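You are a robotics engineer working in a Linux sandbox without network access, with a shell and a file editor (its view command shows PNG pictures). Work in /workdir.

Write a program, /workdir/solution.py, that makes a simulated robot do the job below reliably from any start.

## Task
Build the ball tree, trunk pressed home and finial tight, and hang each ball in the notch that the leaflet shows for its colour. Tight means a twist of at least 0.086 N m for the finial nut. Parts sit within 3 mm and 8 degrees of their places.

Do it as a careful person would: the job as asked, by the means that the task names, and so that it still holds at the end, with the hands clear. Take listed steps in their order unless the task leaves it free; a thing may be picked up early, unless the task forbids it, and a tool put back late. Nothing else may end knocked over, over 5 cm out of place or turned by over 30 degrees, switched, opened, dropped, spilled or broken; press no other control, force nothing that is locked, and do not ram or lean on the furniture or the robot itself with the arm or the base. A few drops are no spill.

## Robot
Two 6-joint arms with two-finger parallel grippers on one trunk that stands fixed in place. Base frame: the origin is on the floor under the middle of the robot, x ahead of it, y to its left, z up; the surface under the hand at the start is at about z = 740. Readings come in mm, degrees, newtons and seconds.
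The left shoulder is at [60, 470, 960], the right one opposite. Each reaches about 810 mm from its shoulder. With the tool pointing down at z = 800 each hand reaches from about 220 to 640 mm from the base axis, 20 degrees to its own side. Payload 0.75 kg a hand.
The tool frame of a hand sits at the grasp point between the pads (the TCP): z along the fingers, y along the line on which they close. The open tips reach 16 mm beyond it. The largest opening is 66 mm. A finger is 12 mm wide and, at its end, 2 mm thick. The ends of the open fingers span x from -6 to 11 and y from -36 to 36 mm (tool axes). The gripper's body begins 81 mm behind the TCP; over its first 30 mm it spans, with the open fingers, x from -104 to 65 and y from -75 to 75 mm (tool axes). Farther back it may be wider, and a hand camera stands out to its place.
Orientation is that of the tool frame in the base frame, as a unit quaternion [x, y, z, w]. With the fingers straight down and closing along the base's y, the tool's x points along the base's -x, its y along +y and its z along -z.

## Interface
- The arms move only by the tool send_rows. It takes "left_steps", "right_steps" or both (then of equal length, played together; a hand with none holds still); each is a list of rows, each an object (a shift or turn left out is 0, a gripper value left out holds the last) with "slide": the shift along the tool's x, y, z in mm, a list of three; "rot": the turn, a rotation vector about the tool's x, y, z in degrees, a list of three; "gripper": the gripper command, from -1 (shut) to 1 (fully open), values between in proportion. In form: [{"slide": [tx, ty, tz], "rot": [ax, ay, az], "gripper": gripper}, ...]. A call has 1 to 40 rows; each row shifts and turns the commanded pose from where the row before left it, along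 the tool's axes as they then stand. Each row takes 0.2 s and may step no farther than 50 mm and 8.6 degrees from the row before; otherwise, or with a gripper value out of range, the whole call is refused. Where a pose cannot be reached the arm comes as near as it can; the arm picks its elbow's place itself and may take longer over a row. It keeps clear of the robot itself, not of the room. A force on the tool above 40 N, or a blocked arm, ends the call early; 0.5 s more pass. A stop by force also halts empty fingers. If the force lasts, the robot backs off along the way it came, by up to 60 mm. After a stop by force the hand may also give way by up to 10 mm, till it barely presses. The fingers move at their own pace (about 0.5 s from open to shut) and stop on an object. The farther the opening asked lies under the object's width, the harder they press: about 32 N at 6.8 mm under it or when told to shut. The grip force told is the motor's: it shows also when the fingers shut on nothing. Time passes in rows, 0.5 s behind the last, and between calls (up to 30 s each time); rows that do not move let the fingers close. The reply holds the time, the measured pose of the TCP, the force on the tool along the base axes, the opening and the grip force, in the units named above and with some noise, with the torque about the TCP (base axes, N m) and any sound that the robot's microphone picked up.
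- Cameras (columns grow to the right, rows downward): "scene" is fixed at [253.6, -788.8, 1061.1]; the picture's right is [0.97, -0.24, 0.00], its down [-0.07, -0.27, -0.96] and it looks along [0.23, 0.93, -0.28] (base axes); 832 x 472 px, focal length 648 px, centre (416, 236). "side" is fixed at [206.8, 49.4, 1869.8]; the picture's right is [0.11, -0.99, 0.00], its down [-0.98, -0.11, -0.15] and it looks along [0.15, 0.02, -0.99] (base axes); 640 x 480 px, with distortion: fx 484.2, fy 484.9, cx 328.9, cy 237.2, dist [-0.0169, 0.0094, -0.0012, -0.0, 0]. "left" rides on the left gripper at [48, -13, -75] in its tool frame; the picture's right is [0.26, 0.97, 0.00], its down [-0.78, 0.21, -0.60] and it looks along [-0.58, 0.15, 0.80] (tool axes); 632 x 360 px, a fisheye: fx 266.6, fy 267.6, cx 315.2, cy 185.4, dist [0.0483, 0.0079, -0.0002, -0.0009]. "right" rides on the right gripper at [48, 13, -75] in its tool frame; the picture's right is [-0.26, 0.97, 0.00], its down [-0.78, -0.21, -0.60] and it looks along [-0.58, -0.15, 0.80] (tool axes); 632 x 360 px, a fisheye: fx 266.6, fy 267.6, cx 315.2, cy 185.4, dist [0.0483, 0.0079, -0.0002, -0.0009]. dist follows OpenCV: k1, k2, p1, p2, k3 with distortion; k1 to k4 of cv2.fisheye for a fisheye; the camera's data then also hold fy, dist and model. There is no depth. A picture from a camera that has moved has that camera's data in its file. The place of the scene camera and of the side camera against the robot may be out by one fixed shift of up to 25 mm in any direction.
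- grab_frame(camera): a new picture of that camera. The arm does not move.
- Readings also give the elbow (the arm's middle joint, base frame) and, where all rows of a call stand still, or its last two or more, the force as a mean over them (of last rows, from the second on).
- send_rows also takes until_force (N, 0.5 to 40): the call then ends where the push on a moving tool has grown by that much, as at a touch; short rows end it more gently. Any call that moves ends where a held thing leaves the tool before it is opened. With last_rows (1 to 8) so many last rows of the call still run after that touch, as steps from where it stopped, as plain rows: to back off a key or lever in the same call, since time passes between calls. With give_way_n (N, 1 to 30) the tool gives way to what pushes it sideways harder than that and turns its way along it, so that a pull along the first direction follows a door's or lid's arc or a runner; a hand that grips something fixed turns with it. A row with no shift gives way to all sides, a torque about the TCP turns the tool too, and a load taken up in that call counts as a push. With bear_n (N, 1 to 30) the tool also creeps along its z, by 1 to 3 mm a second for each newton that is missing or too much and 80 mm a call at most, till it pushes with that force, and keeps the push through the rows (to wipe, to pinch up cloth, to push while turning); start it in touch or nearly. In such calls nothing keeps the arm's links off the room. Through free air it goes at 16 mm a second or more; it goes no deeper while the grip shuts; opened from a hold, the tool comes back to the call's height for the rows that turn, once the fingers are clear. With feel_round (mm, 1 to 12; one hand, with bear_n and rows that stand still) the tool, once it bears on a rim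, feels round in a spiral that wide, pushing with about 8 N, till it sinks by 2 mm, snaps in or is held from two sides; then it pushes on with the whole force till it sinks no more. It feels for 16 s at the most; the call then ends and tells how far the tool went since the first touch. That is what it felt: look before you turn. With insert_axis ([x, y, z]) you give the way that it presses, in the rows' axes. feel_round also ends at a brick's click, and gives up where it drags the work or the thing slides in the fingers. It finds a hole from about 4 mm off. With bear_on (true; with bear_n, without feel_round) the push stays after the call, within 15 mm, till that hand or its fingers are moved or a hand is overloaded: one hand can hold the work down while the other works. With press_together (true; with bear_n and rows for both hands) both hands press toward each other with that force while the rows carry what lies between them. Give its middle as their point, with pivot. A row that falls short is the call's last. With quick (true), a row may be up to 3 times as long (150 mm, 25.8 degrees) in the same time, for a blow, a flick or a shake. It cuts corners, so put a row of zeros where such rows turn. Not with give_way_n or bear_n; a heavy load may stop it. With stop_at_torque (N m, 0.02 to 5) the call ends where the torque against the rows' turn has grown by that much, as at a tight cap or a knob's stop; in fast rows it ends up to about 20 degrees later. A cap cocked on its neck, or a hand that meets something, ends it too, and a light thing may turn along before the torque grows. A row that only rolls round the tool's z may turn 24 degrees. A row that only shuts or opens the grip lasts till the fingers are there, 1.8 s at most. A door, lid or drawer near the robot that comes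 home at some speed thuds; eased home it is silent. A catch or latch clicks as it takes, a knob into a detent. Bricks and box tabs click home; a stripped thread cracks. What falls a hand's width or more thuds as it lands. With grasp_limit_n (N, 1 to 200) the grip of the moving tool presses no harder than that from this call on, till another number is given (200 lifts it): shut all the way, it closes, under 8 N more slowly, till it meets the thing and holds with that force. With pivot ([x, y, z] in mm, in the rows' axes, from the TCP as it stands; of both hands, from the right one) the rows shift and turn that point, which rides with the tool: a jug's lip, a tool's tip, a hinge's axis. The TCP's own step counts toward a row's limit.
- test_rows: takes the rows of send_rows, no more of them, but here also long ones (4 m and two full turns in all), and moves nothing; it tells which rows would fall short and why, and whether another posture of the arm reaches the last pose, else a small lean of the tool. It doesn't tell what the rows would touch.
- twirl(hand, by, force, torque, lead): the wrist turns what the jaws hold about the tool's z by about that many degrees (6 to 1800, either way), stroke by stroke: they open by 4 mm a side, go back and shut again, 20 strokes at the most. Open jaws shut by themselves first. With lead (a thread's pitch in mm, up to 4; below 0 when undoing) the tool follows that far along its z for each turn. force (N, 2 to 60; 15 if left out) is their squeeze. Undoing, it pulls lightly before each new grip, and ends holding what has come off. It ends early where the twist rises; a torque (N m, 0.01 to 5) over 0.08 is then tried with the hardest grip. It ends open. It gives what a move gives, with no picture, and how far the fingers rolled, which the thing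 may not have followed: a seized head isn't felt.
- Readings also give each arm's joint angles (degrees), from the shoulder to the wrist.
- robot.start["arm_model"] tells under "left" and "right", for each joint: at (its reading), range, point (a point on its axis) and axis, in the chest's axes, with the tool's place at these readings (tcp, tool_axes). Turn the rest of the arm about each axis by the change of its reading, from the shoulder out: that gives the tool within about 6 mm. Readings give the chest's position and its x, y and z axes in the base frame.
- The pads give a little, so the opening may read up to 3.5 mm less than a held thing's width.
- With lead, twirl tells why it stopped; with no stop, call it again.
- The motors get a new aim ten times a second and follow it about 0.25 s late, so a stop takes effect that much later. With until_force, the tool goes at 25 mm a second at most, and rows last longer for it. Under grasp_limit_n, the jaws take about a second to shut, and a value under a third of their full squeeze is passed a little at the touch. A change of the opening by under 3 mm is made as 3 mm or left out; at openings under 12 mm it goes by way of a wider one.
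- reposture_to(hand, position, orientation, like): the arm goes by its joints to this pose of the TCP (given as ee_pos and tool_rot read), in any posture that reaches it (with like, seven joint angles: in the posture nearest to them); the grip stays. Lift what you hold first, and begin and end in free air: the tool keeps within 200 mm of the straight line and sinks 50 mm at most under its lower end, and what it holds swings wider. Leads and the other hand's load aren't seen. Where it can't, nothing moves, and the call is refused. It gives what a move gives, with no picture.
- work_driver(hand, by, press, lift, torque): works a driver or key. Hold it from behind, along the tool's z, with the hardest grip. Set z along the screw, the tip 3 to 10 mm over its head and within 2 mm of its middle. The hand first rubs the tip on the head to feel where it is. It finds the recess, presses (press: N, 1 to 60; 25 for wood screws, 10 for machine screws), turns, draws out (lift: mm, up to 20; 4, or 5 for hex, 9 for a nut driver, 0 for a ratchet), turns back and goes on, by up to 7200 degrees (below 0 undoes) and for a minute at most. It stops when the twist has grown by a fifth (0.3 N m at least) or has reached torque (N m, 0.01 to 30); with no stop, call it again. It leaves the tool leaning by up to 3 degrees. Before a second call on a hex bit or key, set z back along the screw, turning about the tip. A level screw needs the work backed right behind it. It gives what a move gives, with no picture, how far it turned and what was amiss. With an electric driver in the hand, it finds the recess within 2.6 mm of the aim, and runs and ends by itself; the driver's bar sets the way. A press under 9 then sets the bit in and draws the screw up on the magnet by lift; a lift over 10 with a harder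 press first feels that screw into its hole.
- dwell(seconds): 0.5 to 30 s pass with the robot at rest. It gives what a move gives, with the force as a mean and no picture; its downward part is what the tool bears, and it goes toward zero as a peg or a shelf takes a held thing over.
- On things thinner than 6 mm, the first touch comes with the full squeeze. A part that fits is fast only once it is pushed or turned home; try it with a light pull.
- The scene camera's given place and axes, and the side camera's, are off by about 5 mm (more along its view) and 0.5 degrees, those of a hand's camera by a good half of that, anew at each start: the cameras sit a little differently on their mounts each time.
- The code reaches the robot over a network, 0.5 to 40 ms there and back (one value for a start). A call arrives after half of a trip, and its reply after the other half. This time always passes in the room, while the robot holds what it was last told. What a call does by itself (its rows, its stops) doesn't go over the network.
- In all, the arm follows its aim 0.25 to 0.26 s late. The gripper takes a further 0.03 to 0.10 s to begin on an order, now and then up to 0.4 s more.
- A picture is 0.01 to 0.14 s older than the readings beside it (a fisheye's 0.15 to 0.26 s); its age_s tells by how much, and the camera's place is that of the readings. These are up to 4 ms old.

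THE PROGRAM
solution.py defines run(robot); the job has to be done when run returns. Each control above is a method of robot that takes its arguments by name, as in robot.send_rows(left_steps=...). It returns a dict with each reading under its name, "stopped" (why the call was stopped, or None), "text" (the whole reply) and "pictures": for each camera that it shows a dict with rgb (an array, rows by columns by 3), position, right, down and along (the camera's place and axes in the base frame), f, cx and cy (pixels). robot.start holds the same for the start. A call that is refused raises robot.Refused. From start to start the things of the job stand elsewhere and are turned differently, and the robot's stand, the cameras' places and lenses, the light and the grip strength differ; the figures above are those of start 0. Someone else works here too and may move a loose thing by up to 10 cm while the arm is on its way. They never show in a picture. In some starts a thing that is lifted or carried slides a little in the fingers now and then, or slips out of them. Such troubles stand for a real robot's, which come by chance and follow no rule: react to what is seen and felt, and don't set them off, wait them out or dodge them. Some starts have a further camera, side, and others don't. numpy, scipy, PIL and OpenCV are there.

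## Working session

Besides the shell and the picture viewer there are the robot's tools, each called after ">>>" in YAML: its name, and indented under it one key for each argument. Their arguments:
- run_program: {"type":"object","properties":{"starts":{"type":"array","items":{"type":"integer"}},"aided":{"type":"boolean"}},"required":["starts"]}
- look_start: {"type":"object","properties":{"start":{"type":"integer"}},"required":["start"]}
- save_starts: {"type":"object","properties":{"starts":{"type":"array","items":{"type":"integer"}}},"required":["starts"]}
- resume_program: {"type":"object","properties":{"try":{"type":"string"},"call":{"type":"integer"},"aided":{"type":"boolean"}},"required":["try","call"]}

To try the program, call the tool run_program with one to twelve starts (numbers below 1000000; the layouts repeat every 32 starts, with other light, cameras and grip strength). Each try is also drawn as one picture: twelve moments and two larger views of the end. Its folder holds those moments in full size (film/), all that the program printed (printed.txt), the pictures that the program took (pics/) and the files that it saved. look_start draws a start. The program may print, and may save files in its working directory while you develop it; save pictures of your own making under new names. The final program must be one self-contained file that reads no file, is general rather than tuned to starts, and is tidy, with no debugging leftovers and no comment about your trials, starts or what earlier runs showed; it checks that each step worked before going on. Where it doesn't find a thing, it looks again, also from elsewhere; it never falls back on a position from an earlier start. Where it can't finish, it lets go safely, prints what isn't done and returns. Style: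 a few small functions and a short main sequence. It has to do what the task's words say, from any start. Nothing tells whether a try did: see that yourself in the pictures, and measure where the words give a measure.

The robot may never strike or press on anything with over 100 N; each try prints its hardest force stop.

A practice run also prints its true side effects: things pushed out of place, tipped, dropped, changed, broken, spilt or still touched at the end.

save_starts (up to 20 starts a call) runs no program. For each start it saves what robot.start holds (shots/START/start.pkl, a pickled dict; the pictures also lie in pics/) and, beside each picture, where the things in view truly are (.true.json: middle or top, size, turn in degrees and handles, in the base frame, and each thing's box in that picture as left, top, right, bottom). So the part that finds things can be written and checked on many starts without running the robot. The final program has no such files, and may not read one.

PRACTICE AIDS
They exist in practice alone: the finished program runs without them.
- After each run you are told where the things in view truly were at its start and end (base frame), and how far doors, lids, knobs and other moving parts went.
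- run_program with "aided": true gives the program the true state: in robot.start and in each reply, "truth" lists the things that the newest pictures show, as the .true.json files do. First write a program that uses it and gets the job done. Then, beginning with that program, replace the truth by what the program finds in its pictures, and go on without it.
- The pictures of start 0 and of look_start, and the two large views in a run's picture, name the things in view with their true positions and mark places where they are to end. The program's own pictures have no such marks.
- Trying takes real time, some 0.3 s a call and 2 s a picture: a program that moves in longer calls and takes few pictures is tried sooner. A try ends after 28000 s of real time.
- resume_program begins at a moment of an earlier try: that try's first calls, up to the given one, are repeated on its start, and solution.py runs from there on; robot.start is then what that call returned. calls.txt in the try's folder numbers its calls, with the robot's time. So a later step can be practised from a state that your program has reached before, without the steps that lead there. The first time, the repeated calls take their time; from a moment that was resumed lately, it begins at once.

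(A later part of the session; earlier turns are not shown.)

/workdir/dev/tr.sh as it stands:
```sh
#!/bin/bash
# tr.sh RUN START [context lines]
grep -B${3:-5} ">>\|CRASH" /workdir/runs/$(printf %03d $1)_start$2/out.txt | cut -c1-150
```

>>> run_program:
  starts: [0,1,2,3,5,13,17,23]
  aided: true

```text
start 0: the program ran to its end; ended at 2937 s after 1858 calls; force stops 0; side effects: none; picture: runs/034_start0/film.png
truly, at the start (base frame, mm): tree base middle [445.0, 133.0, 754.0], turned 52.0 degrees; notched arm middle [550.0, 317.0, 747.0], turned -4.0 degrees; green bead middle [358.0, 599.0, 756.0], turned 0.0 degrees; red ball middle [347.0, -317.0, 759.0], turned -9.0 degrees; red ball middle [592.0, -234.0, 782.0], turned 126.0 degrees; cream ball middle [530.0, 30.0, 758.0], turned 6.0 degrees; cream ball middle [318.0, -234.0, 757.0], turned -145.0 degrees; notched arm middle [493.0, 376.0, 747.0], turned 0.0 degrees; green bead middle [443.0, 467.0, 756.0], turned 140.0 degrees; blue ball middle [443.0, -19.0, 782.0], turned -77.0 degrees; blue ball middle [606.0, 5.0, 782.0], turned 157.0 degrees; yellow ball middle [722.0, 119.0, 782.0], turned -9.0 degrees; yellow ball middle [643.0, -120.0, 782.0], turned -139.0 degrees; tree trunk middle [582.0, 536.0, 856.0], turned -104.0 degrees; finial nut middle [337.0, 286.0, 753.0], turned -167.0 degrees; ball board middle [463.0, -112.0, 750.0], turned -92.0 degrees
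truly, at the end (base frame, mm): tree base middle [480.0, 323.0, 754.0], turned 31.0 degrees; notched arm middle [480.0, 323.0, 871.0], turned -151.0 degrees; green bead middle [480.0, 323.0, 940.0], turned -62.0 degrees; red ball middle [420.0, 290.0, 833.0], turned 30.0 degrees; red ball middle [540.0, 356.0, 833.0], turned -150.0 degrees; cream ball middle [375.0, 261.0, 833.0], turned -150.0 degrees; cream ball middle [587.0, 383.0, 833.0], turned 10.0 degrees; notched arm middle [480.0, 323.0, 917.0], turned -62.0 degrees; green bead middle [480.0, 323.0, 894.0], turned 119.0 degrees; blue ball middle [513.0, 259.0, 879.0], turned -61.0 degrees; blue ball middle [449.0, 386.0, 879.0], turned 120.0 degrees; yellow ball middle [722.0, 119.0, 782.0], turned -9.0 degrees; yellow ball middle [643.0, -120.0, 782.0], turned -139.0 degrees; tree trunk middle [480.0, 323.0, 858.0], turned -151.0 degrees; finial nut middle [480.0, 323.0, 973.0], turned -173.0 degrees; ball board middle [463.0, -112.0, 750.0], turned -92.0 degrees
Trouble: the left hand was stopped.
Trouble: the left hand cannot reach there.
Trouble: the left hand was stopped.
Trouble: the left hand was stopped.
Trouble: the left hand was stopped.
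solution.py:1651: RuntimeWarning: Mean of empty slice.
  hand.line(stands[free][np.argmax((PEEKS @ [0, .005, .006] - hidden.mean(1))[free])])
  ret = um.true_divide(
solution.py:439: RuntimeWarning: Mean of empty slice.
  self.seen = seen.mean()
  ret = ret.dtype.type(ret / rcount)
solution.py:440: RuntimeWarning: invalid value encountered in divide
  self.score = self.good.sum() / max(seen.sum(), .25 * len(seen))
solution.py:441: RuntimeWarning: invalid value encountered in divide
  self.match = self.good.sum() / max(seen.sum(), min(.25 * len(seen), 20))
Trouble: the hands cannot get at the yellow ball.
Trouble: the hands cannot get at the yellow ball.
Trouble: the hands cannot get at the yellow ball.

start 1: the program ran to its end; ended at 2562 s after 1638 calls; force stops 0; side effects: none; picture: runs/034_start1/film.png
truly, at the start (base frame, mm): tree base middle [543.0, 203.0, 754.0], turned -151.0 degrees; notched arm middle [586.0, 363.0, 747.0], turned 7.0 degrees; green bead middle [693.0, 468.0, 756.0], turned 36.0 degrees; red ball middle [454.0, -176.0, 782.0], turned -27.0 degrees; red ball middle [615.0, -146.0, 782.0], turned -141.0 degrees; cream ball middle [566.0, 69.0, 782.0], turned -8.0 degrees; cream ball middle [381.0, 175.0, 782.0], turned -77.0 degrees; notched arm middle [400.0, 492.0, 747.0], turned 179.0 degrees; green bead middle [346.0, 370.0, 756.0], turned -121.0 degrees; blue ball middle [296.0, -21.0, 791.0], turned 2.0 degrees; blue ball middle [601.0, -14.0, 782.0], turned -62.0 degrees; yellow ball middle [365.0, -287.0, 756.0], turned -91.0 degrees; yellow ball middle [344.0, -183.0, 762.0], turned 89.0 degrees; tree trunk middle [419.0, 583.0, 856.0], turned -66.0 degrees; finial nut middle [295.0, 285.0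, 753.0], turned -21.0 degrees; ball board middle [399.0, -54.0, 750.0], turned -88.0 degrees
truly, at the end (base frame, mm): tree base middle [486.0, 428.0, 754.0], turned -128.0 degrees; notched arm middle [485.0, 428.0, 871.0], turned 50.0 degrees; green bead middle [486.0, 428.0, 940.0], turned 49.0 degrees; red ball middle [530.0, 482.0, 833.0], turned -117.0 degrees; red ball middle [441.0, 373.0, 833.0], turned -129.0 degrees; cream ball middle [406.0, 335.0, 833.0], turned 53.0 degrees; cream ball middle [563.0, 521.0, 833.0], turned -130.0 degrees; notched arm middle [486.0, 428.0, 917.0], turned 139.0 degrees; green bead middle [485.0, 428.0, 894.0], turned -130.0 degrees; blue ball middle [538.0, 383.0, 879.0], turned 138.0 degrees; blue ball middle [432.0, 472.0, 879.0], turned -44.0 degrees; yellow ball middle [577.0, 349.0, 879.0], turned 138.0 degrees; yellow ball middle [393.0, 509.0, 879.0], turned -59.0 degrees; tree trunk middle [486.0, 428.0, 858.0], turned -39.0 degrees; finial nut middle [486.0, 428.0, 973.0], turned -100.0 degrees; trunk block middle [418.0, 583.0, 753.0], turned -66.0 degrees
Trouble: the arm is not where it was.
The tree is built and all balls hang.

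start 2: the program ran to its end; ended at 2449 s after 1637 calls; force stops 0; side effects: none; picture: runs/034_start2/film.png
truly, at the start (base frame, mm): tree base middle [431.0, 263.0, 754.0], turned -10.0 degrees; notched arm middle [520.0, 436.0, 747.0], turned 7.0 degrees; green bead middle [250.0, 588.0, 756.0], turned -156.0 degrees; red ball middle [282.0, 164.0, 782.0], turned -109.0 degrees; red ball middle [464.0, -162.0, 782.0], turned -14.0 degrees; cream ball middle [252.0, -175.0, 782.0], turned -15.0 degrees; cream ball middle [384.0, -163.0, 782.0], turned -167.0 degrees; notched arm middle [466.0, 499.0, 747.0], turned 2.0 degrees; green bead middle [285.0, 657.0, 756.0], turned 91.0 degrees; blue ball middle [505.0, 120.0, 756.0], turned -90.0 degrees; blue ball middle [570.0, 153.0, 782.0], turned -47.0 degrees; yellow ball middle [586.0, 321.0, 782.0], turned -27.0 degrees; yellow ball middle [562.0, 35.0, 782.0], turned 90.0 degrees; tree trunk middle [431.0, 608.0, 856.0], turned -116.0 degrees; finial nut middle [226.0, 248.0, 753.0], turned -95.0 degrees; ball board middle [371.0, -14.0, 750.0], turned -90.0 degrees
truly, at the end (base frame, mm): tree base middle [400.0, 369.0, 754.0], turned -46.0 degrees; notched arm middle [399.0, 369.0, 871.0], turned 44.0 degrees; green bead middle [399.0, 369.0, 894.0], turned 133.0 degrees; red ball middle [450.0, 416.0, 833.0], turned 43.0 degrees; red ball middle [350.0, 321.0, 833.0], turned -136.0 degrees; cream ball middle [312.0, 285.0, 833.0], turned -135.0 degrees; cream ball middle [486.0, 453.0, 833.0], turned -135.0 degrees; notched arm middle [399.0, 369.0, 917.0], turned -46.0 degrees; green bead middle [399.0, 369.0, 940.0], turned 43.0 degrees; blue ball middle [448.0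, 321.0, 879.0], turned 134.0 degrees; blue ball middle [351.0, 420.0, 879.0], turned -46.0 degrees; yellow ball middle [485.0, 284.0, 879.0], turned -46.0 degrees; yellow ball middle [316.0, 457.0, 879.0], turned 132.0 degrees; tree trunk middle [400.0, 369.0, 858.0], turned 134.0 degrees; finial nut middle [400.0, 369.0, 973.0], turned 24.0 degrees; trunk block middle [430.0, 607.0, 753.0], turned -117.0 degrees
solution.py:1651: RuntimeWarning: Mean of empty slice.
  hand.line(stands[free][np.argmax((PEEKS @ [0, .005, .006] - hidden.mean(1))[free])])
  ret = um.true_divide(
solution.py:439: RuntimeWarning: Mean of empty slice.
  self.seen = seen.mean()
  ret = ret.dtype.type(ret / rcount)
solution.py:440: RuntimeWarning: invalid value encountered in divide
  self.score = self.good.sum() / max(seen.sum(), .25 * len(seen))
solution.py:441: RuntimeWarning: invalid value encountered in divide
  self.match = self.good.sum() / max(seen.sum(), min(.25 * len(seen), 20))
The tree is built and all balls hang.

start 3: the program ran to its end; ended at 2459 s after 1643 calls; force stops 0; side effects: bt yellow1 is still touched; picture: runs/034_start3/film.png
truly, at the start (base frame, mm): tree base middle [479.0, 58.0, 754.0], turned -82.0 degrees; notched arm middle [415.0, 213.0, 747.0], turned -1.0 degrees; green bead middle [292.0, 101.0, 756.0], turned -50.0 degrees; red ball middle [361.0, 71.0, 782.0], turned 174.0 degrees; red ball middle [345.0, -34.0, 782.0], turned -37.0 degrees; cream ball middle [543.0, -114.0, 782.0], turned -60.0 degrees; cream ball middle [269.0, -3.0, 782.0], turned 155.0 degrees; notched arm middle [464.0, 288.0, 747.0], turned -178.0 degrees; green bead middle [246.0, 314.0, 756.0], turned -47.0 degrees; blue ball middle [313.0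, -428.0, 782.0], turned 131.0 degrees; blue ball middle [396.0, -352.0, 782.0], turned -9.0 degrees; yellow ball middle [535.0, -196.0, 782.0], turned -170.0 degrees; yellow ball middle [462.0, -65.0, 782.0], turned 118.0 degrees; tree trunk middle [370.0, 409.0, 856.0], turned -100.0 degrees; finial nut middle [527.0, 376.0, 753.0], turned -69.0 degrees; ball board middle [370.0, -260.0, 750.0], turned -90.0 degrees
truly, at the end (base frame, mm): tree base middle [440.0, 283.0, 754.0], turned 35.0 degrees; notched arm middle [440.0, 283.0, 871.0], turned 36.0 degrees; green bead middle [440.0, 283.0, 894.0], turned 35.0 degrees; red ball middle [385.0, 241.0, 833.0], turned -143.0 degrees; red ball middle [497.0, 322.0, 833.0], turned -144.0 degrees; cream ball middle [340.0, 212.0, 833.0], turned 35.0 degrees; cream ball middle [540.0, 352.0, 833.0], turned -144.0 degrees; notched arm middle [440.0, 283.0, 917.0], turned 125.0 degrees; green bead middle [440.0, 283.0, 940.0], turned -55.0 degrees; blue ball middle [481.0, 226.0, 879.0], turned -55.0 degrees; blue ball middle [400.0, 341.0, 879.0], turned -56.0 degrees; yellow ball middle [535.0, -196.0, 782.0], turned -170.0 degrees; yellow ball middle [148.0, 647.0, 1214.0], turned -139.0 degrees; tree trunk middle [440.0, 283.0, 858.0], turned 36.0 degrees; finial nut middle [440.0, 283.0, 973.0], turned -87.0 degrees; ball board middle [370.0, -260.0, 750.0], turned -90.0 degrees
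Trouble: the left hand cannot reach there.
Trouble: the left hand cannot reach there.
Trouble: the left hand cannot reach there.
Trouble: the left hand cannot reach there.
Trouble: the left hand cannot reach there.
Trouble: the left hand was stopped.
Trouble: the left hand was stopped.
Trouble: the left hand was stopped.

start 5: the program ran to its end; ended at 2415 s after 1614 calls; force stops 0; side effects: none; picture: runs/034_start5/film.png
truly, at the start (base frame, mm): tree base middle [452.0, 287.0, 754.0], turned 103.0 degrees; notched arm middle [631.0, 495.0, 747.0], turned -87.0 degrees; green bead middle [373.0, 551.0, 756.0], turned 66.0 degrees; red ball middle [287.0, 361.0, 782.0], turned -50.0 degrees; red ball middle [613.0, 286.0, 782.0], turned -139.0 degrees; cream ball middle [516.0, -145.0, 782.0], turned -10.0 degrees; cream ball middle [440.0, -153.0, 782.0], turned 136.0 degrees; notched arm middle [454.0, 711.0, 747.0], turned 171.0 degrees; green bead middle [485.0, 512.0, 756.0], turned -101.0 degrees; blue ball middle [629.0, -62.0, 757.0], turned -14.0 degrees; blue ball middle [467.0, 126.0, 782.0], turned 124.0 degrees; yellow ball middle [313.0, -134.0, 759.0], turned 177.0 degrees; yellow ball middle [365.0, 153.0, 782.0], turned -111.0 degrees; tree trunk middle [495.0, 615.0, 856.0], turned -90.0 degrees; finial nut middle [322.0, 429.0, 753.0], turned 89.0 degrees; ball board middle [412.0, -1.0, 750.0], turned -91.0 degrees
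truly, at the end (base frame, mm): tree base middle [477.0, 473.0, 754.0], turned 150.0 degrees; notched arm middle [477.0, 474.0, 871.0], turned -120.0 degrees; green bead middle [477.0, 474.0, 940.0], turned 59.0 degrees; red ball middle [441.0, 413.0, 833.0], turned -119.0 degrees; red ball middle [513.0, 532.0, 833.0], turned 60.0 degrees; cream ball middle [538.0, 579.0, 833.0], turned 60.0 degrees; cream ball middle [418.0, 369.0, 833.0], turned -120.0 degrees; notched arm middle [477.0, 473.0, 917.0], turned 151.0 degrees; green bead middle [477.0, 474.0, 894.0], turned -120.0 degrees; blue ball middle [537.0, 438.0, 879.0], turned 152.0 degrees; blue ball middle [418.0, 507.0, 879.0], turned 152.0 degrees; yellow ball middle [584.0, 414.0, 879.0], turned -30.0 degrees; yellow ball middle [371.0, 531.0, 879.0], turned -28.0 degrees; tree trunk middle [477.0, 473.0, 858.0], turned -120.0 degrees; finial nut middle [477.0, 473.0, 973.0], turned 88.0 degrees; trunk block middle [494.0, 615.0, 753.0], turned -90.0 degrees
The tree is built and all balls hang.

start 13: the program ran to its end; ended at 2507 s after 1667 calls; force stops 0; side effects: none; picture: runs/034_start13/film.png
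truly, at the start (base frame, mm): tree base middle [409.0, 213.0, 754.0], turned -64.0 degrees; notched arm middle [429.0, 371.0, 747.0], turned 179.0 degrees; green bead middle [407.0, 612.0, 756.0], turned 13.0 degrees; red ball middle [625.0, -61.0, 756.0], turned 180.0 degrees; red ball middle [469.0, -181.0, 782.0], turned 172.0 degrees; cream ball middle [596.0, 224.0, 782.0], turned -75.0 degrees; cream ball middle [301.0, -200.0, 757.0], turned -103.0 degrees; notched arm middle [417.0, 449.0, 747.0], turned 4.0 degrees; green bead middle [331.0, 683.0, 756.0], turned -9.0 degrees; blue ball middle [603.0, -154.0, 782.0], turned -18.0 degrees; blue ball middle [386.0, -181.0, 782.0], turned -85.0 degrees; yellow ball middle [305.0, 45.0, 782.0], turned -5.0 degrees; yellow ball middle [522.0, 39.0, 782.0], turned 137.0 degrees; tree trunk middle [566.0, 599.0, 856.0], turned -53.0 degrees; finial nut middle [406.0, 514.0, 753.0], turned -33.0 degrees; ball board middle [420.0, -60.0, 750.0], turned -90.0 degrees
truly, at the end (base frame, mm): tree base middle [408.0, 345.0, 754.0], turned -64.0 degrees; notched arm middle [408.0, 345.0, 871.0], turned -155.0 degrees; green bead middle [408.0, 345.0, 894.0], turned -65.0 degrees; red ball middle [472.0, 372.0, 833.0], turned -156.0 degrees; red ball middle [346.0, 314.0, 833.0], turned 23.0 degrees; cream ball middle [518.0, 394.0, 833.0], turned -156.0 degrees; cream ball middle [298.0, 296.0, 833.0], turned -155.0 degrees; notched arm middle [408.0, 345.0, 917.0], turned -62.0 degrees; green bead middle [408.0, 345.0, 940.0], turned -66.0 degrees; blue ball middle [441.0, 284.0, 879.0], turned -61.0 degrees; blue ball middle [373.0, 405.0, 879.0], turned -63.0 degrees; yellow ball middle [466.0, 239.0,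 879.0], turned -61.0 degrees; yellow ball middle [350.0, 454.0, 879.0], turned 118.0 degrees; tree trunk middle [408.0, 345.0, 858.0], turned -65.0 degrees; finial nut middle [408.0, 345.0, 973.0], turned 13.0 degrees; trunk block middle [566.0, 599.0, 753.0], turned -53.0 degrees
Trouble: the cream ball is not where it was.
Trouble: the cream ball is not where it was.
The tree is built and all balls hang.

start 17: the program ran to its end; ended at 2479 s after 1659 calls; force stops 7, the hardest at 43 N; side effects: none; picture: runs/034_start17/film.png
truly, at the start (base frame, mm): tree base middle [367.0, 217.0, 754.0], turned 108.0 degrees; notched arm middle [329.0, 351.0, 747.0], turned 2.0 degrees; green bead middle [216.0, 628.0, 756.0], turned -119.0 degrees; red ball middle [281.0, -254.0, 782.0], turned -105.0 degrees; red ball middle [244.0, 59.0, 782.0], turned 132.0 degrees; cream ball middle [248.0, -224.0, 758.0], turned -103.0 degrees; cream ball middle [218.0, -146.0, 791.0], turned 0.0 degrees; notched arm middle [345.0, 424.0, 747.0], turned 4.0 degrees; green bead middle [533.0, 409.0, 756.0], turned -85.0 degrees; blue ball middle [311.0, 70.0, 782.0], turned -180.0 degrees; blue ball middle [453.0, 23.0, 782.0], turned -17.0 degrees; yellow ball middle [510.0, 270.0, 782.0], turned 0.0 degrees; yellow ball middle [488.0, -159.0, 782.0], turned 59.0 degrees; tree trunk middle [345.0, 514.0, 856.0], turned -88.0 degrees; finial nut middle [207.0, 271.0, 753.0], turned -97.0 degrees; ball board middle [320.0, -110.0, 750.0], turned -90.0 degrees
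truly, at the end (base frame, mm): tree base middle [492.0, 511.0, 754.0], turned -104.0 degrees; notched arm middle [492.0, 511.0, 871.0], turned 75.0 degrees; green bead middle [492.0, 511.0, 940.0], turned -13.0 degrees; red ball middle [508.0, 579.0, 833.0], turned 66.0 degrees; red ball middle [485.0, 480.0, 838.0], turned 76.0 degrees; cream ball middle [349.0, 519.0, 796.0], turned -46.0 degrees; cream ball middle [471.0, 440.0, 833.0], turned 83.0 degrees; notched arm middle [491.0, 511.0, 917.0], turned -12.0 degrees; green bead middle [491.0, 511.0, 894.0], turned -13.0 degrees; blue ball middle [424.0, 526.0, 879.0], turned 169.0 degrees; blue ball middle [559.0, 498.0, 879.0], turned 168.0 degrees; yellow ball middle [372.0, 537.0, 879.0], turned -11.0 degrees; yellow ball middle [607.0, 478.0, 759.0], turned -29.0 degrees; tree trunk middle [492.0, 511.0, 858.0], turned -13.0 degrees; finial nut middle [492.0, 511.0, 973.0], turned 99.0 degrees; trunk block middle [316.0, 515.0, 753.0], turned -83.0 degrees
solution.py:1651: RuntimeWarning: Mean of empty slice.
  hand.line(stands[free][np.argmax((PEEKS @ [0, .005, .006] - hidden.mean(1))[free])])
  ret = um.true_divide(
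solution.py:439: RuntimeWarning: Mean of empty slice.
  self.seen = seen.mean()
  ret = ret.dtype.type(ret / rcount)
solution.py:440: RuntimeWarning: invalid value encountered in divide
  self.score = self.good.sum() / max(seen.sum(), .25 * len(seen))
solution.py:441: RuntimeWarning: invalid value encountered in divide
  self.match = self.good.sum() / max(seen.sum(), min(.25 * len(seen), 20))
Trouble: the left hand was stopped.
Trouble: the left hand was stopped.
Trouble: the left hand was stopped.
Trouble: the left hand was stopped.
Trouble: the left hand was stopped.
Trouble: the left hand was stopped.
Trouble: the left hand was stopped.
Trouble: the yellow ball is not where it was.

start 23: the program ran to its end; ended at 2509 s after 1670 calls; force stops 0; side effects: none; picture: runs/034_start23/film.png
truly, at the start (base frame, mm): tree base middle [472.0, 110.0, 754.0], turned -48.0 degrees; notched arm middle [444.0, 279.0, 747.0], turned -6.0 degrees; green bead middle [248.0, 509.0, 756.0], turned -131.0 degrees; red ball middle [325.0, 101.0, 782.0], turned 122.0 degrees; red ball middle [535.0, -240.0, 782.0], turned -2.0 degrees; cream ball middle [308.0, -286.0, 756.0], turned -101.0 degrees; cream ball middle [477.0, -28.0, 782.0], turned -84.0 degrees; notched arm middle [347.0, 349.0, 747.0], turned 2.0 degrees; green bead middle [272.0, 433.0, 756.0], turned 95.0 degrees; blue ball middle [434.0, -291.0, 759.0], turned 179.0 degrees; blue ball middle [222.0, -272.0, 759.0], turned 176.0 degrees; yellow ball middle [545.0, -79.0, 782.0], turned 3.0 degrees; yellow ball middle [250.0, 72.0, 782.0], turned -114.0 degrees; tree trunk middle [385.0, 449.0, 856.0], turned -114.0 degrees; finial nut middle [434.0, 591.0, 753.0], turned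 46.0 degrees; ball board middle [349.0, -148.0, 750.0], turned -94.0 degrees
truly, at the end (base frame, mm): tree base middle [430.0, 310.0, 754.0], turned -51.0 degrees; notched arm middle [430.0, 310.0, 871.0], turned 37.0 degrees; green bead middle [430.0, 309.0, 940.0], turned -145.0 degrees; red ball middle [486.0, 350.0, 833.0], turned -143.0 degrees; red ball middle [374.0, 268.0, 833.0], turned -142.0 degrees; cream ball middle [334.0, 236.0, 833.0], turned -148.0 degrees; cream ball middle [526.0, 384.0, 833.0], turned -145.0 degrees; notched arm middle [430.0, 309.0, 917.0], turned -53.0 degrees; green bead middle [430.0, 310.0, 894.0], turned 36.0 degrees; blue ball middle [388.0, 366.0, 879.0], turned -52.0 degrees; blue ball middle [472.0, 254.0, 879.0], turned 127.0 degrees; yellow ball middle [503.0, 212.0, 879.0], turned 126.0 degrees; yellow ball middle [359.0, 406.0, 879.0], turned -54.0 degrees; tree trunk middle [430.0, 310.0, 858.0], turned -144.0 degrees; finial nut middle [430.0, 310.0, 973.0], turned 53.0 degrees; trunk block middle [383.0, 449.0, 753.0], turned -114.0 degrees
The tree is built and all balls hang.
```

```bash
cd /workdir; rm -rf runs/034*/pics; sed -i 's/cut -c1-150/cut -c1-${4:-170}/' dev/tr.sh; for s in 0 3; do echo "=== $s"; dev/tr.sh 34 $s 3 200 | grep -v "^--"; done
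```

```text
=== 0
[236 400s]  PUT arm left HUB_GRIPS cost4 lean0>1 to base [449.5 138.5 871.6] x179 z(33>1)
[237 405s] STOP stopped in row 13 (left hand): the held thing left the tool; the commanded pose is now the measured one [-2.9, 1.5, -1.5] [0.1, 0.6, 0.3]
[237 405s] SOUND thud
[237 405s] >> Trouble: the left hand was stopped.
[239 407s] >> Trouble: the left hand cannot reach there.
[1243 1899s]    sight red ball 0.86/0.1 0.93/0.4 [ 0.1 -0.9 -1.8] 0.3deg 
[1249 1907s]    creep [ 0.2 -0.8  0.2] n5 [-0.1 -1.1  2.8] 
[1251 1911s] STOP stopped in row 5 (left hand): the held thing left the tool; the commanded pose is now the measured one [-0.7, 0.1, 0.9] [-0.1, 0.8, -0.3]
[1251 1911s] >> Trouble: the left hand was stopped.
[1263 1939s]    sight red ball 0.59/0.9 0.82/1.0 [-0.4  0.7  0.3] 0.4deg 
[1270 1948s]    creep [0.4 0.8 0.1] n6 [-3.6  2.4 -1.1] 
[1272 1953s] STOP stopped in row 5 (left hand): the held thing left the tool; the commanded pose is now the measured one [0.4, 0.3, 0.1] [0.2, -1.0, -0.5]
[1272 1953s] >> Trouble: the left hand was stopped.
[1296 1994s]   picked true-9+14-13 y79 t28
[1296 1994s] PUT_BACK  cpu218
[1297 1998s] STOP stopped in row 7 (left hand): the held thing left the tool; the commanded pose is now the measured one [-2.8, 1.8, -0.4] [0.7, 0.0, 0.1]
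[1297 1998s] >> Trouble: the left hand was stopped.
[1844 2906s]    locate yellow ball 0.76 [727.  123.5 807. ] x173 z(12>0)
[1844 2906s]    share 0.77
[1844 2906s]   examined yellow ball true-5-5+2 y-9 t0
[1844 2906s] >> Trouble: the hands cannot get at the yellow ball.
[1851 2920s]    locate yellow ball 0.74 [727.5 123.6 806.7] x169 z(128>1)
[1851 2920s]    share 0.78
[1851 2920s]   examined yellow ball true-6-4+2 y-9 t0
[1851 2920s] >> Trouble: the hands cannot get at the yellow ball.
[1858 2936s]    locate yellow ball 0.79 [727.4 123.7 806.8] x-8 z(150>0)
[1858 2936s]    share 0.80
[1858 2936s]   examined yellow ball true-6-5+2 y-9 t0
[1858 2936s] >> Trouble: the hands cannot get at the yellow ball.
=== 3
[197 362s]   picked true-6-0-1 y-82 t1
[197 362s]  PUT base left PRESS_GRIPS cost287 lean15>16 to table [540.  85. 768.] x170 z(0>0)
[201 375s]    load 0.23 max0.72/16 [13.8 -0.9  6.3] 6.5deg w8.9 true-6-1-1 y-11 t6
[201 375s] >> Trouble: the left hand cannot reach there.
[514 757s]    load 0.69 max0.69/16 [ 0.2  0.1 -1.1] 1.2deg w25.0 true-6+1+2 y80 t1
[514 757s]    sight base 0.49/0.4 1.00/0.1 [ 0.8  0.7 -0.9] 2.2deg 
[514 757s]    aimed 0.27/25 [ 7.1  6.1 -0.9] yaw-2.2 dy -1 -2
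[514 757s] >> Trouble: the left hand cannot reach there.
[1633 2430s]    load 0.12 max0.28/71 [0. 0. 0.] 0.0deg w26.9 true-19-21+0 y-130 t159
[1633 2430s]    sight arm 1.00/0.0 0.00/0.0 0.00/0.0 1.00/0.0 [ 0.3  0.5 -1. ] 0.2deg 
[1633 2430s]    aimed 0.00/0 [ 0.4  0.5 -1.2] yaw-0.0 dy -1 -1 +0
[1633 2430s] >> Trouble: the left hand cannot reach there.
[1633 2430s]  PUT yellow ball left RING_GRIPS cost89 lean90>52 to arm [376.7 383.  904.4] x125 z(93>0)
[1636 2445s] >> Trouble: the left hand cannot reach there.
[1636 2445s]  PUT yellow ball left RING_GRIPS cost106 lean86>42 to arm [376.7 383.  904.4] x125 z(3>36)
[1639 2449s] >> Trouble: the left hand cannot reach there.
[1639 2449s]  PUT yellow ball left RING_GRIPS cost105 lean92>36 to arm [376.7 383.  904.4] x113 z(-125>36)
[1641 2453s] STOP stopped in row 8 (left hand): the arm was blocked (upper arm on something outside); the commanded pose is now the measured one [-4.0, -1.7, -1.4] [0.2, 0.8, -0.5]
[1641 2453s] >> Trouble: the left hand was stopped.
[1641 2453s]  PUT yellow ball left RING_GRIPS cost151 lean88>61 to arm [376.7 383.  904.4] x137 z(47>30)
[1642 2455s] STOP stopped in row 5 (left hand): the arm was blocked (upper arm on something outside); the commanded pose is now the measured one [-8.7, -2.4, -4.7] [0.5, -0.3, 0.6]
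[1642 2455s] >> Trouble: the left hand was stopped.
[1642 2455s]  PUT yellow ball left RING_GRIPS cost159 lean82>49 to arm [376.7 383.  904.4] x125 z(-133>31)
[1643 2458s] STOP stopped in row 5 (left hand): the arm was blocked (upper arm on something outside); the commanded pose is now the measured one [-13.6, -5.4, -8.9] [0.4, -1.0, -1.1]
[1643 2458s] >> Trouble: the left hand was stopped.
```

```bash
cd /workdir; wc -l src/*.py dev/tail.py; ls runs | tail -20; df -h /workdir | tail -1; free -m
```

```text
   161 src/10_geometry.py
    72 src/20_camera.py
   156 src/30_outlines.py
    63 src/32_fit.py
   145 src/35_things.py
   248 src/40_hand.py
    36 src/45_calibrate.py
   141 src/50_search.py
   110 src/55_scene.py
   283 src/60_plan.py
   169 src/70_look.py
   246 src/80_moves.py
   170 src/90_job.py
   160 dev/tail.py
  2160 total
033_start0
033_start1
033_start12
033_start13
033_start17
033_start2
033_start23
033_start25
033_start3
033_start31
033_start5
033_start7
034_start0
034_start1
034_start13
034_start17
034_start2
034_start23
034_start3
034_start5
/dev/vda        252G  4.0G   78G   5% /
               total        used        free      shared  buff/cache   available
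Mem:            3984         363        3556          13         296        3621
Swap:              0           0           0
```

```bash
cd /workdir; cat src/10_geometry.py src/20_camera.py src/40_hand.py
```

```text
"""Builds the ball tree and hangs its balls.

Lengths are in mm and angles in degrees. A pose is a 4 x 4 matrix; most functions also take arrays of poses.
"""
import collections
import contextlib
import copy
import itertools
from functools import cached_property

import cv2
import numpy as np
from scipy.optimize import least_squares
from scipy.spatial import cKDTree
from scipy.spatial.transform import Rotation

X, Y, Z = np.eye(3)
FLAT = X + Y
TABLE = 740.0
inverse = np.linalg.inv


class Trouble(Exception):
    """A step did not work."""


# ---------------------------------------------------------------- geometry

def norm(v):
    return np.sqrt(np.square(v).sum(-1))


def unit(v):
    return np.asarray(v, float) / (norm(v)[..., None] + 1e-12)


def heading(v):
    return np.degrees(np.arctan2(v[..., 1], v[..., 0]))


def angle(a, b):
    return np.degrees(np.arccos(np.clip((unit(a) * unit(b)).sum(-1), -1, 1)))


def at(pose):
    return pose[..., :3, 3]


def axis(pose, k):
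    return pose[..., :3, k]


def shift(v):
    pose = np.tile(np.eye(4), np.shape(v)[:-1] + (1, 1))
    pose[..., :3, 3] = v
    return pose


def turn(vector):
    pose = shift(np.zeros(np.shape(vector)))
    matrices = Rotation.from_rotvec(np.reshape(vector, (-1, 3)), degrees=True).as_matrix()
    pose[..., :3, :3] = matrices.reshape(np.shape(vector) + (3,))
    return pose


def about(line, degrees):
    return turn(np.multiply.outer(degrees, line))


def turn_vector(pose):
    return Rotation.from_matrix(pose[..., :3, :3]).as_rotvec(degrees=True)


def put_at(pose, place):
    return shift(place - at(pose)) @ pose


def frame(z, x):
    """The rotation with this z axis and an x axis near the given one."""
    y = unit(np.cross(z, x))
    pose = shift(0 * y)
    pose[..., :3, :3] = np.stack(np.broadcast_arrays(np.cross(y, unit(z)), y, unit(z)), -1)
    return pose


def placed(pose, points):
    origin = at(pose) if np.ndim(points) == 1 else at(pose)[..., None, :]
    return points @ pose[..., :3, :3].swapaxes(-1, -2) + origin


def product(*sets):
    """Every chain of one pose from each set."""
    poses = np.eye(4)[None]
    for more in sets:
        poses = (poses[:, None] @ np.reshape(more, (-1, 4, 4))).reshape(-1, 4, 4)
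    return poses


def between(a, b, step=25, swing=6):
    """Poses along the straight way from a (left out) to b."""
    spin = turn_vector(inverse(a) @ b)
    n = int(max(norm(at(b) - at(a)) / step, norm(spin) / swing)) + 1
    t = np.arange(1, n + 1) / n
    return shift(np.outer(t, at(b) - at(a))) @ a @ about(spin, t)


def downward(yaw, lean=0, roll=0):
    """Fingers down, leaning toward the heading yaw; without roll the camera is on the lower side."""
    return product(about(Z, yaw), about(Y, 180 - np.array(lean)), about(Z, roll)).squeeze()


def spokes(n):
    return axis(about(Z, np.arange(n) * 360 / n), 0)


# ---------------------------------------------------------------- the arms

SHOULDER = {"left": np.array([60, 470, 960.0]), "right": np.array([60, -470, 960.0])}
JOINT_LOW = np.array([-120, -90, 27, -160, 4, -170])
JOINT_HIGH = np.array([120, 70, 170, 160, 123, 170])
ELBOW, FOREARM, WRIST = np.array([59.55, 0, 300]), 300.0, 200.0


def elbow_pose(q):
    return about(Z, q[..., 0]) @ about(Y, q[..., 1]) @ shift(ELBOW) @ about(Y, q[..., 2])


def forward(q):
    """The pose of the tool, seen from the shoulder."""
    wrist = elbow_pose(q) @ shift(Z * FOREARM)
    return wrist @ about(Z, q[..., 3]) @ about(Y, q[..., 4]) @ about(Z, q[..., 5]) @ shift(Z * WRIST)


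def backward(pose):
    """The joint angles for a pose seen from the shoulder. Beyond its reach the arm is stretched."""
    w, upper = at(pose) - axis(pose, 2) * WRIST, norm(ELBOW)
    bend = np.arccos(np.clip((norm(w) ** 2 - upper ** 2 - FOREARM ** 2) / (2 * upper * FOREARM), -1, 1))
    rise = np.arctan2(norm(w * FLAT), w[..., 2]) - np.arctan2(FOREARM * np.sin(bend), upper + FOREARM * np.cos(bend))
    bend, rise, crank = np.degrees(bend), np.degrees(rise), heading(ELBOW[::-2])
    wrist = about(Y, -rise - bend) @ about(Z, -heading(w)) @ pose
    return np.stack([heading(w), rise - crank, bend + crank, heading(axis(wrist, 2)), angle(axis(wrist, 2), Z),
                     heading(wrist[..., 2, :2] * [-1, 1])], -1)


def energy(q):
    """A measure of how high the arm's weight is."""
    tool = forward(q)
    return (2.15 * at(elbow_pose(q)) + 1.9 * placed(tool, -Z * WRIST) + .35 * at(tool))[..., 2] / 300


def softness(q):
    """By how many degrees each joint sags from its aim, and by how many friction may hold it back."""
    pull = (energy(q) - energy(q + np.eye(6))) / np.radians(1)
    return pull * [0, .27, .17, 3, 2.7, 0], abs(pull) * [0, .085, .1, 0, 0, 0] + [.28, .33, .24, .08, .08, .35]


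def comes_to_rest(q, command):
    """Where joints at q come to rest under a commanded pose."""
    aim = backward(command)
    sag, friction = softness(aim)
    return np.clip(q, aim + sag - friction, aim + sag + friction)


# ---------------------------------------------------------------- pictures

CHANNELS = np.array([[1 / 3, 1 / 3, 1 / 3], [1, 0, -1], [-.5, 1, -.5]], np.float32)


def sample(image, uv, outside=0):
    flat = uv.reshape(-1, 2).astype(np.float32)
    padded = np.concatenate([flat, np.zeros((256 - len(flat) % 256, 2), np.float32)]).reshape(-1, 256, 2)
    found = cv2.remap(image, padded, None, cv2.INTER_LINEAR, borderMode=cv2.BORDER_CONSTANT, borderValue=outside)
    return found.reshape(padded.size // 2, -1)[:len(flat)].reshape(uv.shape[:-1] + image.shape[2:])


class View:
    """A picture from a hand's fisheye camera, with the joint readings at which it was taken."""

    def __init__(self, picture, hand):
        self.focal = np.array([picture["f"], picture["fy"]])
        self.centre = np.array([picture["cx"], picture["cy"]])
        self.bend = np.r_[np.array(picture["dist"])[::-1], 1]
        u, _, v = np.linalg.svd(np.array([picture["right"], picture["down"], picture["along"]]).T)
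        camera = shift(np.array(picture["position"]) - SHOULDER[hand.side])
        camera[:3, :3] = u @ v
        self.hand, self.q = hand, backward(camera @ inverse(hand.lens))
        self.place()
        self.rgb = picture["rgb"]
        self.channels = self.smoothed() @ CHANNELS.T

    def smoothed(self):
        return cv2.GaussianBlur(self.rgb.astype(np.float32), (0, 0), .6)

    @property
    def tones(self):
        """The log warmth, green and light of each pixel."""
        return np.log(self.smoothed() + 5) @ CHANNELS[[1, 2, 0]].T

    @cached_property
    def hidden(self):
        """A mask of what is large, dark and grey: the fingers and the robot's trunk."""
        warm, green, light = np.moveaxis(cv2.GaussianBlur(self.tones, (0, 0), 1) - self.hand.table_tones, 2, 0)
        dark = ((light < -.4) & (abs(warm - .33) < .22) & (abs(green) < .1) | (light < -1.7)).astype(np.uint8)
        _, label, stats, _ = cv2.connectedComponentsWithStats(cv2.morphologyEx(dark, cv2.MORPH_OPEN, np.ones((3, 3))))
        return cv2.dilate(((stats[label, 4] > 1500) & (label > 0)).astype(np.float32), np.ones((5, 5)))

    @cached_property
    def masks(self):
        """A mask for each colour. Tones count from the table's, to undo any cast."""
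        warm, green, light = np.moveaxis(self.tones - self.hand.table_tones, 2, 0)
        masks = {"table": (abs(warm) < .17) & (abs(green) < .045),
                 "wood": (abs(warm - .93) < .24) & (abs(green - .05) < .07) & (light > -.7),
                 "green": (green > .13 + .15 * warm ** 2) & (light < .15),
                 "brass": np.clip((green - .035) / .1, 0, 1) * (warm > .55),
                 "red": (green < -.08) & (warm > .6),
                 "blue": (warm < -.2) | (warm < .4) & (green < -.055),
                 "yellow": (warm > 1.25) & (green > .24),
                 "cream": (warm > np.where(light > .4, .33, .47)) & (warm < .77) & (abs(green - .06) < .06) & (light > -.15)}
        return {name: (255 * mask).astype(np.uint8) for name, mask in masks.items()}

    def colour(self, name):
        return self.masks[name] / np.float32(255)

    def place(self):
        self.tool = self.hand.true_pose(self.q)
        self.camera = self.tool @ self.hand.true_lens()
        self.eye = at(self.camera)

    def project(self, points):
        local = (points - self.eye) @ self.camera[:3, :3]
        r = norm(local[..., :2]) + 1e-9
        t = np.minimum(np.arctan2(r, local[..., 2]), 1.6)
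        return local[..., :2] * (t * np.polyval(self.bend, t * t) / r)[..., None] * self.focal + self.centre


# ---------------------------------------------------------------- moving a hand

LENS_AXES = np.array([[-.2551, .9669, -.0004], [-.7754, -.2048, -.5973], [-.5776, -.1521, .802]]).T
OPEN = 66.0
# Spheres (x, y, z, radius) that stand for a finger, counted from its inner face, and for the gripper's body.
FINGER = np.array([(x, r + z * (z < 0) / -9, z, r) for z, r, xs in (
    (15, 1.5, (0, 7.5)), (9, 2.5, (-1, 7.5)), (1, 4, (-2, 3, 8)), (-9, 6.5, (-3, 8)), (-21, 9, (-6, 9)),
    (-34, 11, (-10, 2, 15)), (-47, 11, (-14, 2, 20)), (-60, 12, (-8, 12))) for x in xs])
BODY = np.array([(x, y, -83, 17) for x in (-11, 11) for y in range(-63, 64, 18)]
                + [(32, 11, -78, 15), (50, 11, -76, 21), (-12, -8, -112, 32), (-12, 8, -112, 32), (-55, 0, -118, 27)]
                + [(x, y, -112, 25) for x in (-85, -108) for y in (-11, 11)] + [(0, 0, -155, 44), (0, 0, -200, 44)])
FOREARM_SPHERES = np.array([(0, 0, z, 45) for z in range(0, 300, 45)])


class Hand:
    """An arm with its gripper and camera. Poses are true ones: the errors of the readings are taken out."""

    def __init__(self, robot, side):
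        self.robot, self.side = robot, side
        self.mirror = np.array([1, -1 if side == "left" else 1, 1])
        self.lens = shift(self.mirror * [48.65, 12.47, -74.24]) @ frame(
            self.mirror * LENS_AXES[:, 2], self.mirror * LENS_AXES[:, 0] * self.mirror[1])
        self.errors = np.zeros(15)
        self.parts, self.grips, self.parked, self.snapped, self.table_tones = [], None, False, False, None
        self.read(robot.start)
        self.goal, self.origin, self.shunned, self.twists = self.pose, self.pose, [], itertools.cycle((0, 20, -20))
        self.sent, self.bias = forward(self.q - softness(self.q)[0]), np.eye(4)

    @property
    def command(self):
        """The commanded pose: the sum of all rows sent, corrected by what the readings have shown."""
        return self.bias @ self.sent

    @property
    def shoulder(self):
        return SHOULDER[self.side] + self.errors[6:9]

    @property
    def pose(self):
        return self.true_pose(self.q)

    @property
    def load(self):
        return self.parts[0] if self.parts else None

    def true_pose(self, q):
        return shift(self.shoulder) @ forward(q + self.errors[:6])

    def true_lens(self):
        return put_at(turn(self.errors[12:]) @ self.lens, at(self.lens) + self.errors[9:12])

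    def joints(self, poses):
        return backward(shift(-self.shoulder) @ poses) - self.errors[:6]

    def slack(self, poses):
        """By how many degrees the joints stay within their limits."""
        q = self.joints(poses)
        return np.minimum(q - JOINT_LOW, JOINT_HIGH - q).min(-1)

    def bearing(self, point):
        return heading(point - self.shoulder)

    def range(self, point):
        return norm((point - self.shoulder) * FLAT)

    def dislike(self, poses):
        """A cost for poses like those at which the present step has met trouble."""
        return sum(60 * np.exp(-np.square((poses - bad) / [.75, .75, .75, 90]).sum((-2, -1))) for bad in self.shunned)

    def clearance(self, poses, opening, room, spare=0, limit=25):
        """The least gap between the room and the arm. All but the fingers count as thicker by spare."""
        finger = FINGER + [0, opening / 2, 0, 0]
        elbow = shift(self.shoulder) @ elbow_pose(self.joints(poses) + self.errors[:6])
        parts = ((poses, np.r_[finger, finger * [1, -1, 1, 1]], 0), (poses, BODY * np.r_[self.mirror, 1], spare),
                 (elbow, FOREARM_SPHERES, spare))
        return np.min([(room.distance(placed(pose, spheres[:, :3]), spheres[:, 3].max() + more + limit + room.DOUBT)
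                        - spheres[:, 3] - more).min(-1) for pose, spheres, more in parts], 0).clip(None, limit)

    def gaps(self, poses, opening, room):
        """The least gap between the room and the arm with its load."""
        gaps = self.clearance(poses, opening, room)
        if self.load:
            gaps = np.minimum(gaps, room.distance(placed(poses @ self.load.local, self.load.bulk), 30).min(-1))
        return gaps

    def read(self, reply):
        self.reading = shift(reply[self.side + "_ee_pos"] - SHOULDER[self.side])
        self.reading[:3, :3] = Rotation.from_quat(reply[self.side + "_tool_rot"]).as_matrix()
        self.q = backward(self.reading)
        self.width = reply[self.side + "_grip_width"]
        self.force = np.array(reply[self.side + "_contact_force"])
        self.twist = reply[self.side + "_torque"] @ axis(self.reading, 2)
        self.snapped |= "snap" in (reply.get("heard") or "")

    def play(self, rows, **options):
        try:
            reply = self.robot.send_rows(**{self.side + "_steps": rows}, **options)
        except self.robot.Refused as refusal:
            raise Trouble("a move was refused: %s" % refusal)
        self.read(reply)
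        if reply["stopped"]:
            self.sent, self.bias = self.reading, np.eye(4)
            raise Trouble("the %s hand was stopped" % self.side)
        for row in rows:
            self.sent = self.sent @ shift(row["slide"]) @ turn(row["rot"])

    def send(self, commands, opening=None, learn=True, **options):
        """Sends commanded poses as rows. The bias takes up half of what the arm then misses them by."""
        poses, expected = [self.command], self.q
        for command in commands:
            poses += list(between(poses[-1], command, 48, 8.3))
            expected = comes_to_rest(expected, command)
        steps = inverse(poses[:-1]) @ poses[1:]
        rows = [{"slide": at(step).tolist(), "rot": turn_vector(step).tolist()} for step in steps]
        if opening is not None:
            rows[0]["gripper"] = float(np.clip(2 * opening / OPEN - 1, -1, 1))
        for i in range(0, len(rows), 40):
            self.play(rows[i:i + 40], **options)
        if learn:
            aim = backward(self.command)
            self.bias = forward(aim + .5 * np.clip(self.q - expected, -1.5, 1.5)) @ inverse(forward(aim)) @ self.bias

    def track(self, path, opening=None):
        """Follows joint readings, each commanded ahead by the friction that will hold it back."""
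        q, way, commands = self.q, np.zeros(6), []
        for i, goal in enumerate(path):
            ahead = path[min(i + 2, len(path) - 1)] - q
            way = np.where(abs(ahead) > .12, np.sign(ahead), way)
            sag, friction = softness(goal)
            commands.append(forward(goal - sag + way * friction))
            q = goal
        self.send(commands + commands[-1:], opening)

    def line(self, *poses, step=20):
        """Moves straight through the poses."""
        path = np.concatenate([between(a, b, step) for a, b in zip((self.pose,) + poses, poses)])
        if self.slack(path).min() < -3:
            raise Trouble("the %s hand cannot reach there" % self.side)
        self.track(self.joints(path))

    def nudge(self, goal, point=0 * Z):
        """Moves a point of the tool toward a goal near by, by a shift alone, which is finer than a turn."""
        command = self.command
        for _ in range(30):
            miss = goal - placed(self.true_pose(comes_to_rest(self.q, command)), point)
            if norm(miss) > .05:
                command = shift(.6 * miss) @ command
        self.send(between(self.command, command, 4))

    def trim(self, goal, point=0 * Z):
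        for _ in range(4):
            if norm(placed(self.pose, point) - goal) > 1:
                self.nudge(goal, point)

    def ease(self, bias):
        """Stops pressing on what the tool has touched since it had this bias."""
        self.bias = bias
        self.nudge(at(self.pose))

    def creep(self, start, goal, pace, point=0 * Z):
        """Steps a point of the tool along a line, to its end or until it is stuck. Returns the length that is left."""
        back, bias = unit(start - goal), self.bias
        left = [(placed(self.pose, point) - goal) @ back]
        while left[-1] > .7:
            if len(left) > 4 and left[-5] - left[-1] < 1.5:
                self.ease(bias)
                break
            self.nudge(goal + back * max(left[-1] - pace, 0), point)
            left.append((placed(self.pose, point) - goal) @ back)
        return left[-1]

    def raised(self, q, height):
        """Joint readings like these that have the TCP at least about this high."""
        pose = self.true_pose(q)
        wrist = placed(pose, -Z * WRIST) - self.shoulder + Z * max(height - at(pose)[2], 0)
        reach = min(norm(wrist * FLAT), np.sqrt(max(590 ** 2 - wrist[2] ** 2, 1)))
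        arm = self.joints(shift(self.shoulder + unit(wrist * FLAT) * reach + Z * (wrist[2] + WRIST)))[:3]
        pitch = q[4] + (q[1:3] - arm[1:]).sum() * np.cos(np.radians(q[3]))
        return np.clip(np.r_[arm, q[3], pitch, q[5]], JOINT_LOW, JOINT_HIGH)

    def judge(self, stops, opening, room):
        """A path through these joint readings, and by how much it comes closer to the room than it should."""
        path = np.concatenate([np.linspace(a, b, int(max(abs(b - a) / [4, 3, 4, 7, 7, 7])) + 2)
                               for a, b in zip(stops, stops[1:]) if abs(b - a).max() > .5] + [stops[-1:]])
        poses = self.true_pose(np.insert(path, range(1, len(path)), (path[1:] + path[:-1]) / 2, 0))
        gaps = self.gaps(poses, opening, room)
        wanted = np.minimum(*[gaps[i] - 2 + .1 * norm(at(poses) - at(poses[i])) for i in (0, -1)]).clip(None, 22)
        return (wanted - gaps).max(), path, stops

    def travel(self, goal, room, opening=None):
        """Goes to a pose by the lowest way that is free. If none is, the best one is bent at random until it is."""
        end, best, random = self.joints(goal), (np.inf,), np.random.default_rng(0)
        self.goal, self.parked = goal, False
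        for height in [0, 860, 900, 950, 1000, 1050, 1100, 1160, 1230] + 200 * [None]:
            if height is None:
                bends = np.clip(best[2][1:3] + random.normal(0, 7, (2, 6)), JOINT_LOW, JOINT_HIGH)
            else:
                bends = self.raised(self.q, height), self.raised(end, height)
            way = self.judge(np.array([self.q, *bends, end]), max(opening or 0, self.width), room)
            best = min(best, way, key=lambda option: option[0])
            if best[0] < (4 if height is None else 0):
                break
        if best[0] > 14:
            raise Trouble("the %s hand finds no free way" % self.side)
        self.track(best[1], opening)

    def grip(self, opening, force=200):
        self.send([self.command] * 3, opening, learn=False, grasp_limit_n=force)

    def release(self, opening):
        """Opens the fingers, only a little at first, so that a load settles between them."""
        if self.load:
            self.grip(self.width + 5)
            self.load.give_to(None)
        self.grip(opening)

    def look(self):
        self.read(self.robot.dwell(seconds=.5))
        return View(self.robot.grab_frame(camera=self.side)["pictures"][self.side], self)

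    def facing(self, target, turns, distance):
        """The poses with these orientations from which the camera sees the target between the fingers."""
        sight = unit([-.36, -self.mirror[1] * .12, .92])
        return shift(target) @ turns @ shift(-at(self.lens) - np.multiply.outer(distance, sight))

    def park(self, room):
        bearing = 15 if self.side == "left" else -10
        place = self.shoulder * FLAT + placed(about(Z, bearing), [260, 0, 1090])
        self.travel(put_at(downward(bearing), place), room)
        self.parked = True

    def viewpoint(self, target, room, others=()):
        """A free pose near by that shows the target from the side, and not as the other views do."""
        turns = downward(self.bearing(target) + np.arange(0, 360, 20), (0, 15, 30, 45), (0, 60, -60))
        poses = np.concatenate([self.facing(target, turns, distance) for distance in (175, 215, 270)])
        poses = poses[self.slack(poses) > 3]
        sights = placed(poses, at(self.lens)) - target
        cost = (abs(self.joints(poses) - self.q) @ [.3, .3, .3, .1, .1, .1] + .4 * norm(sights)
                + abs(angle(sights, Z) - 38) + self.dislike(poses))
        for view in others:
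            cost += 2 * np.maximum(45 - angle(sights, view.eye - target), 0)
        for i in np.argsort(cost)[:200]:
            line = target + np.outer(np.arange(60, 160, 10), unit(sights[i]))
            if self.clearance(poses[i], OPEN, room) > 22 and room.distance(line).min() > 2:
                return poses[i]
        raise Trouble("the %s hand gets no view of it" % self.side)
```

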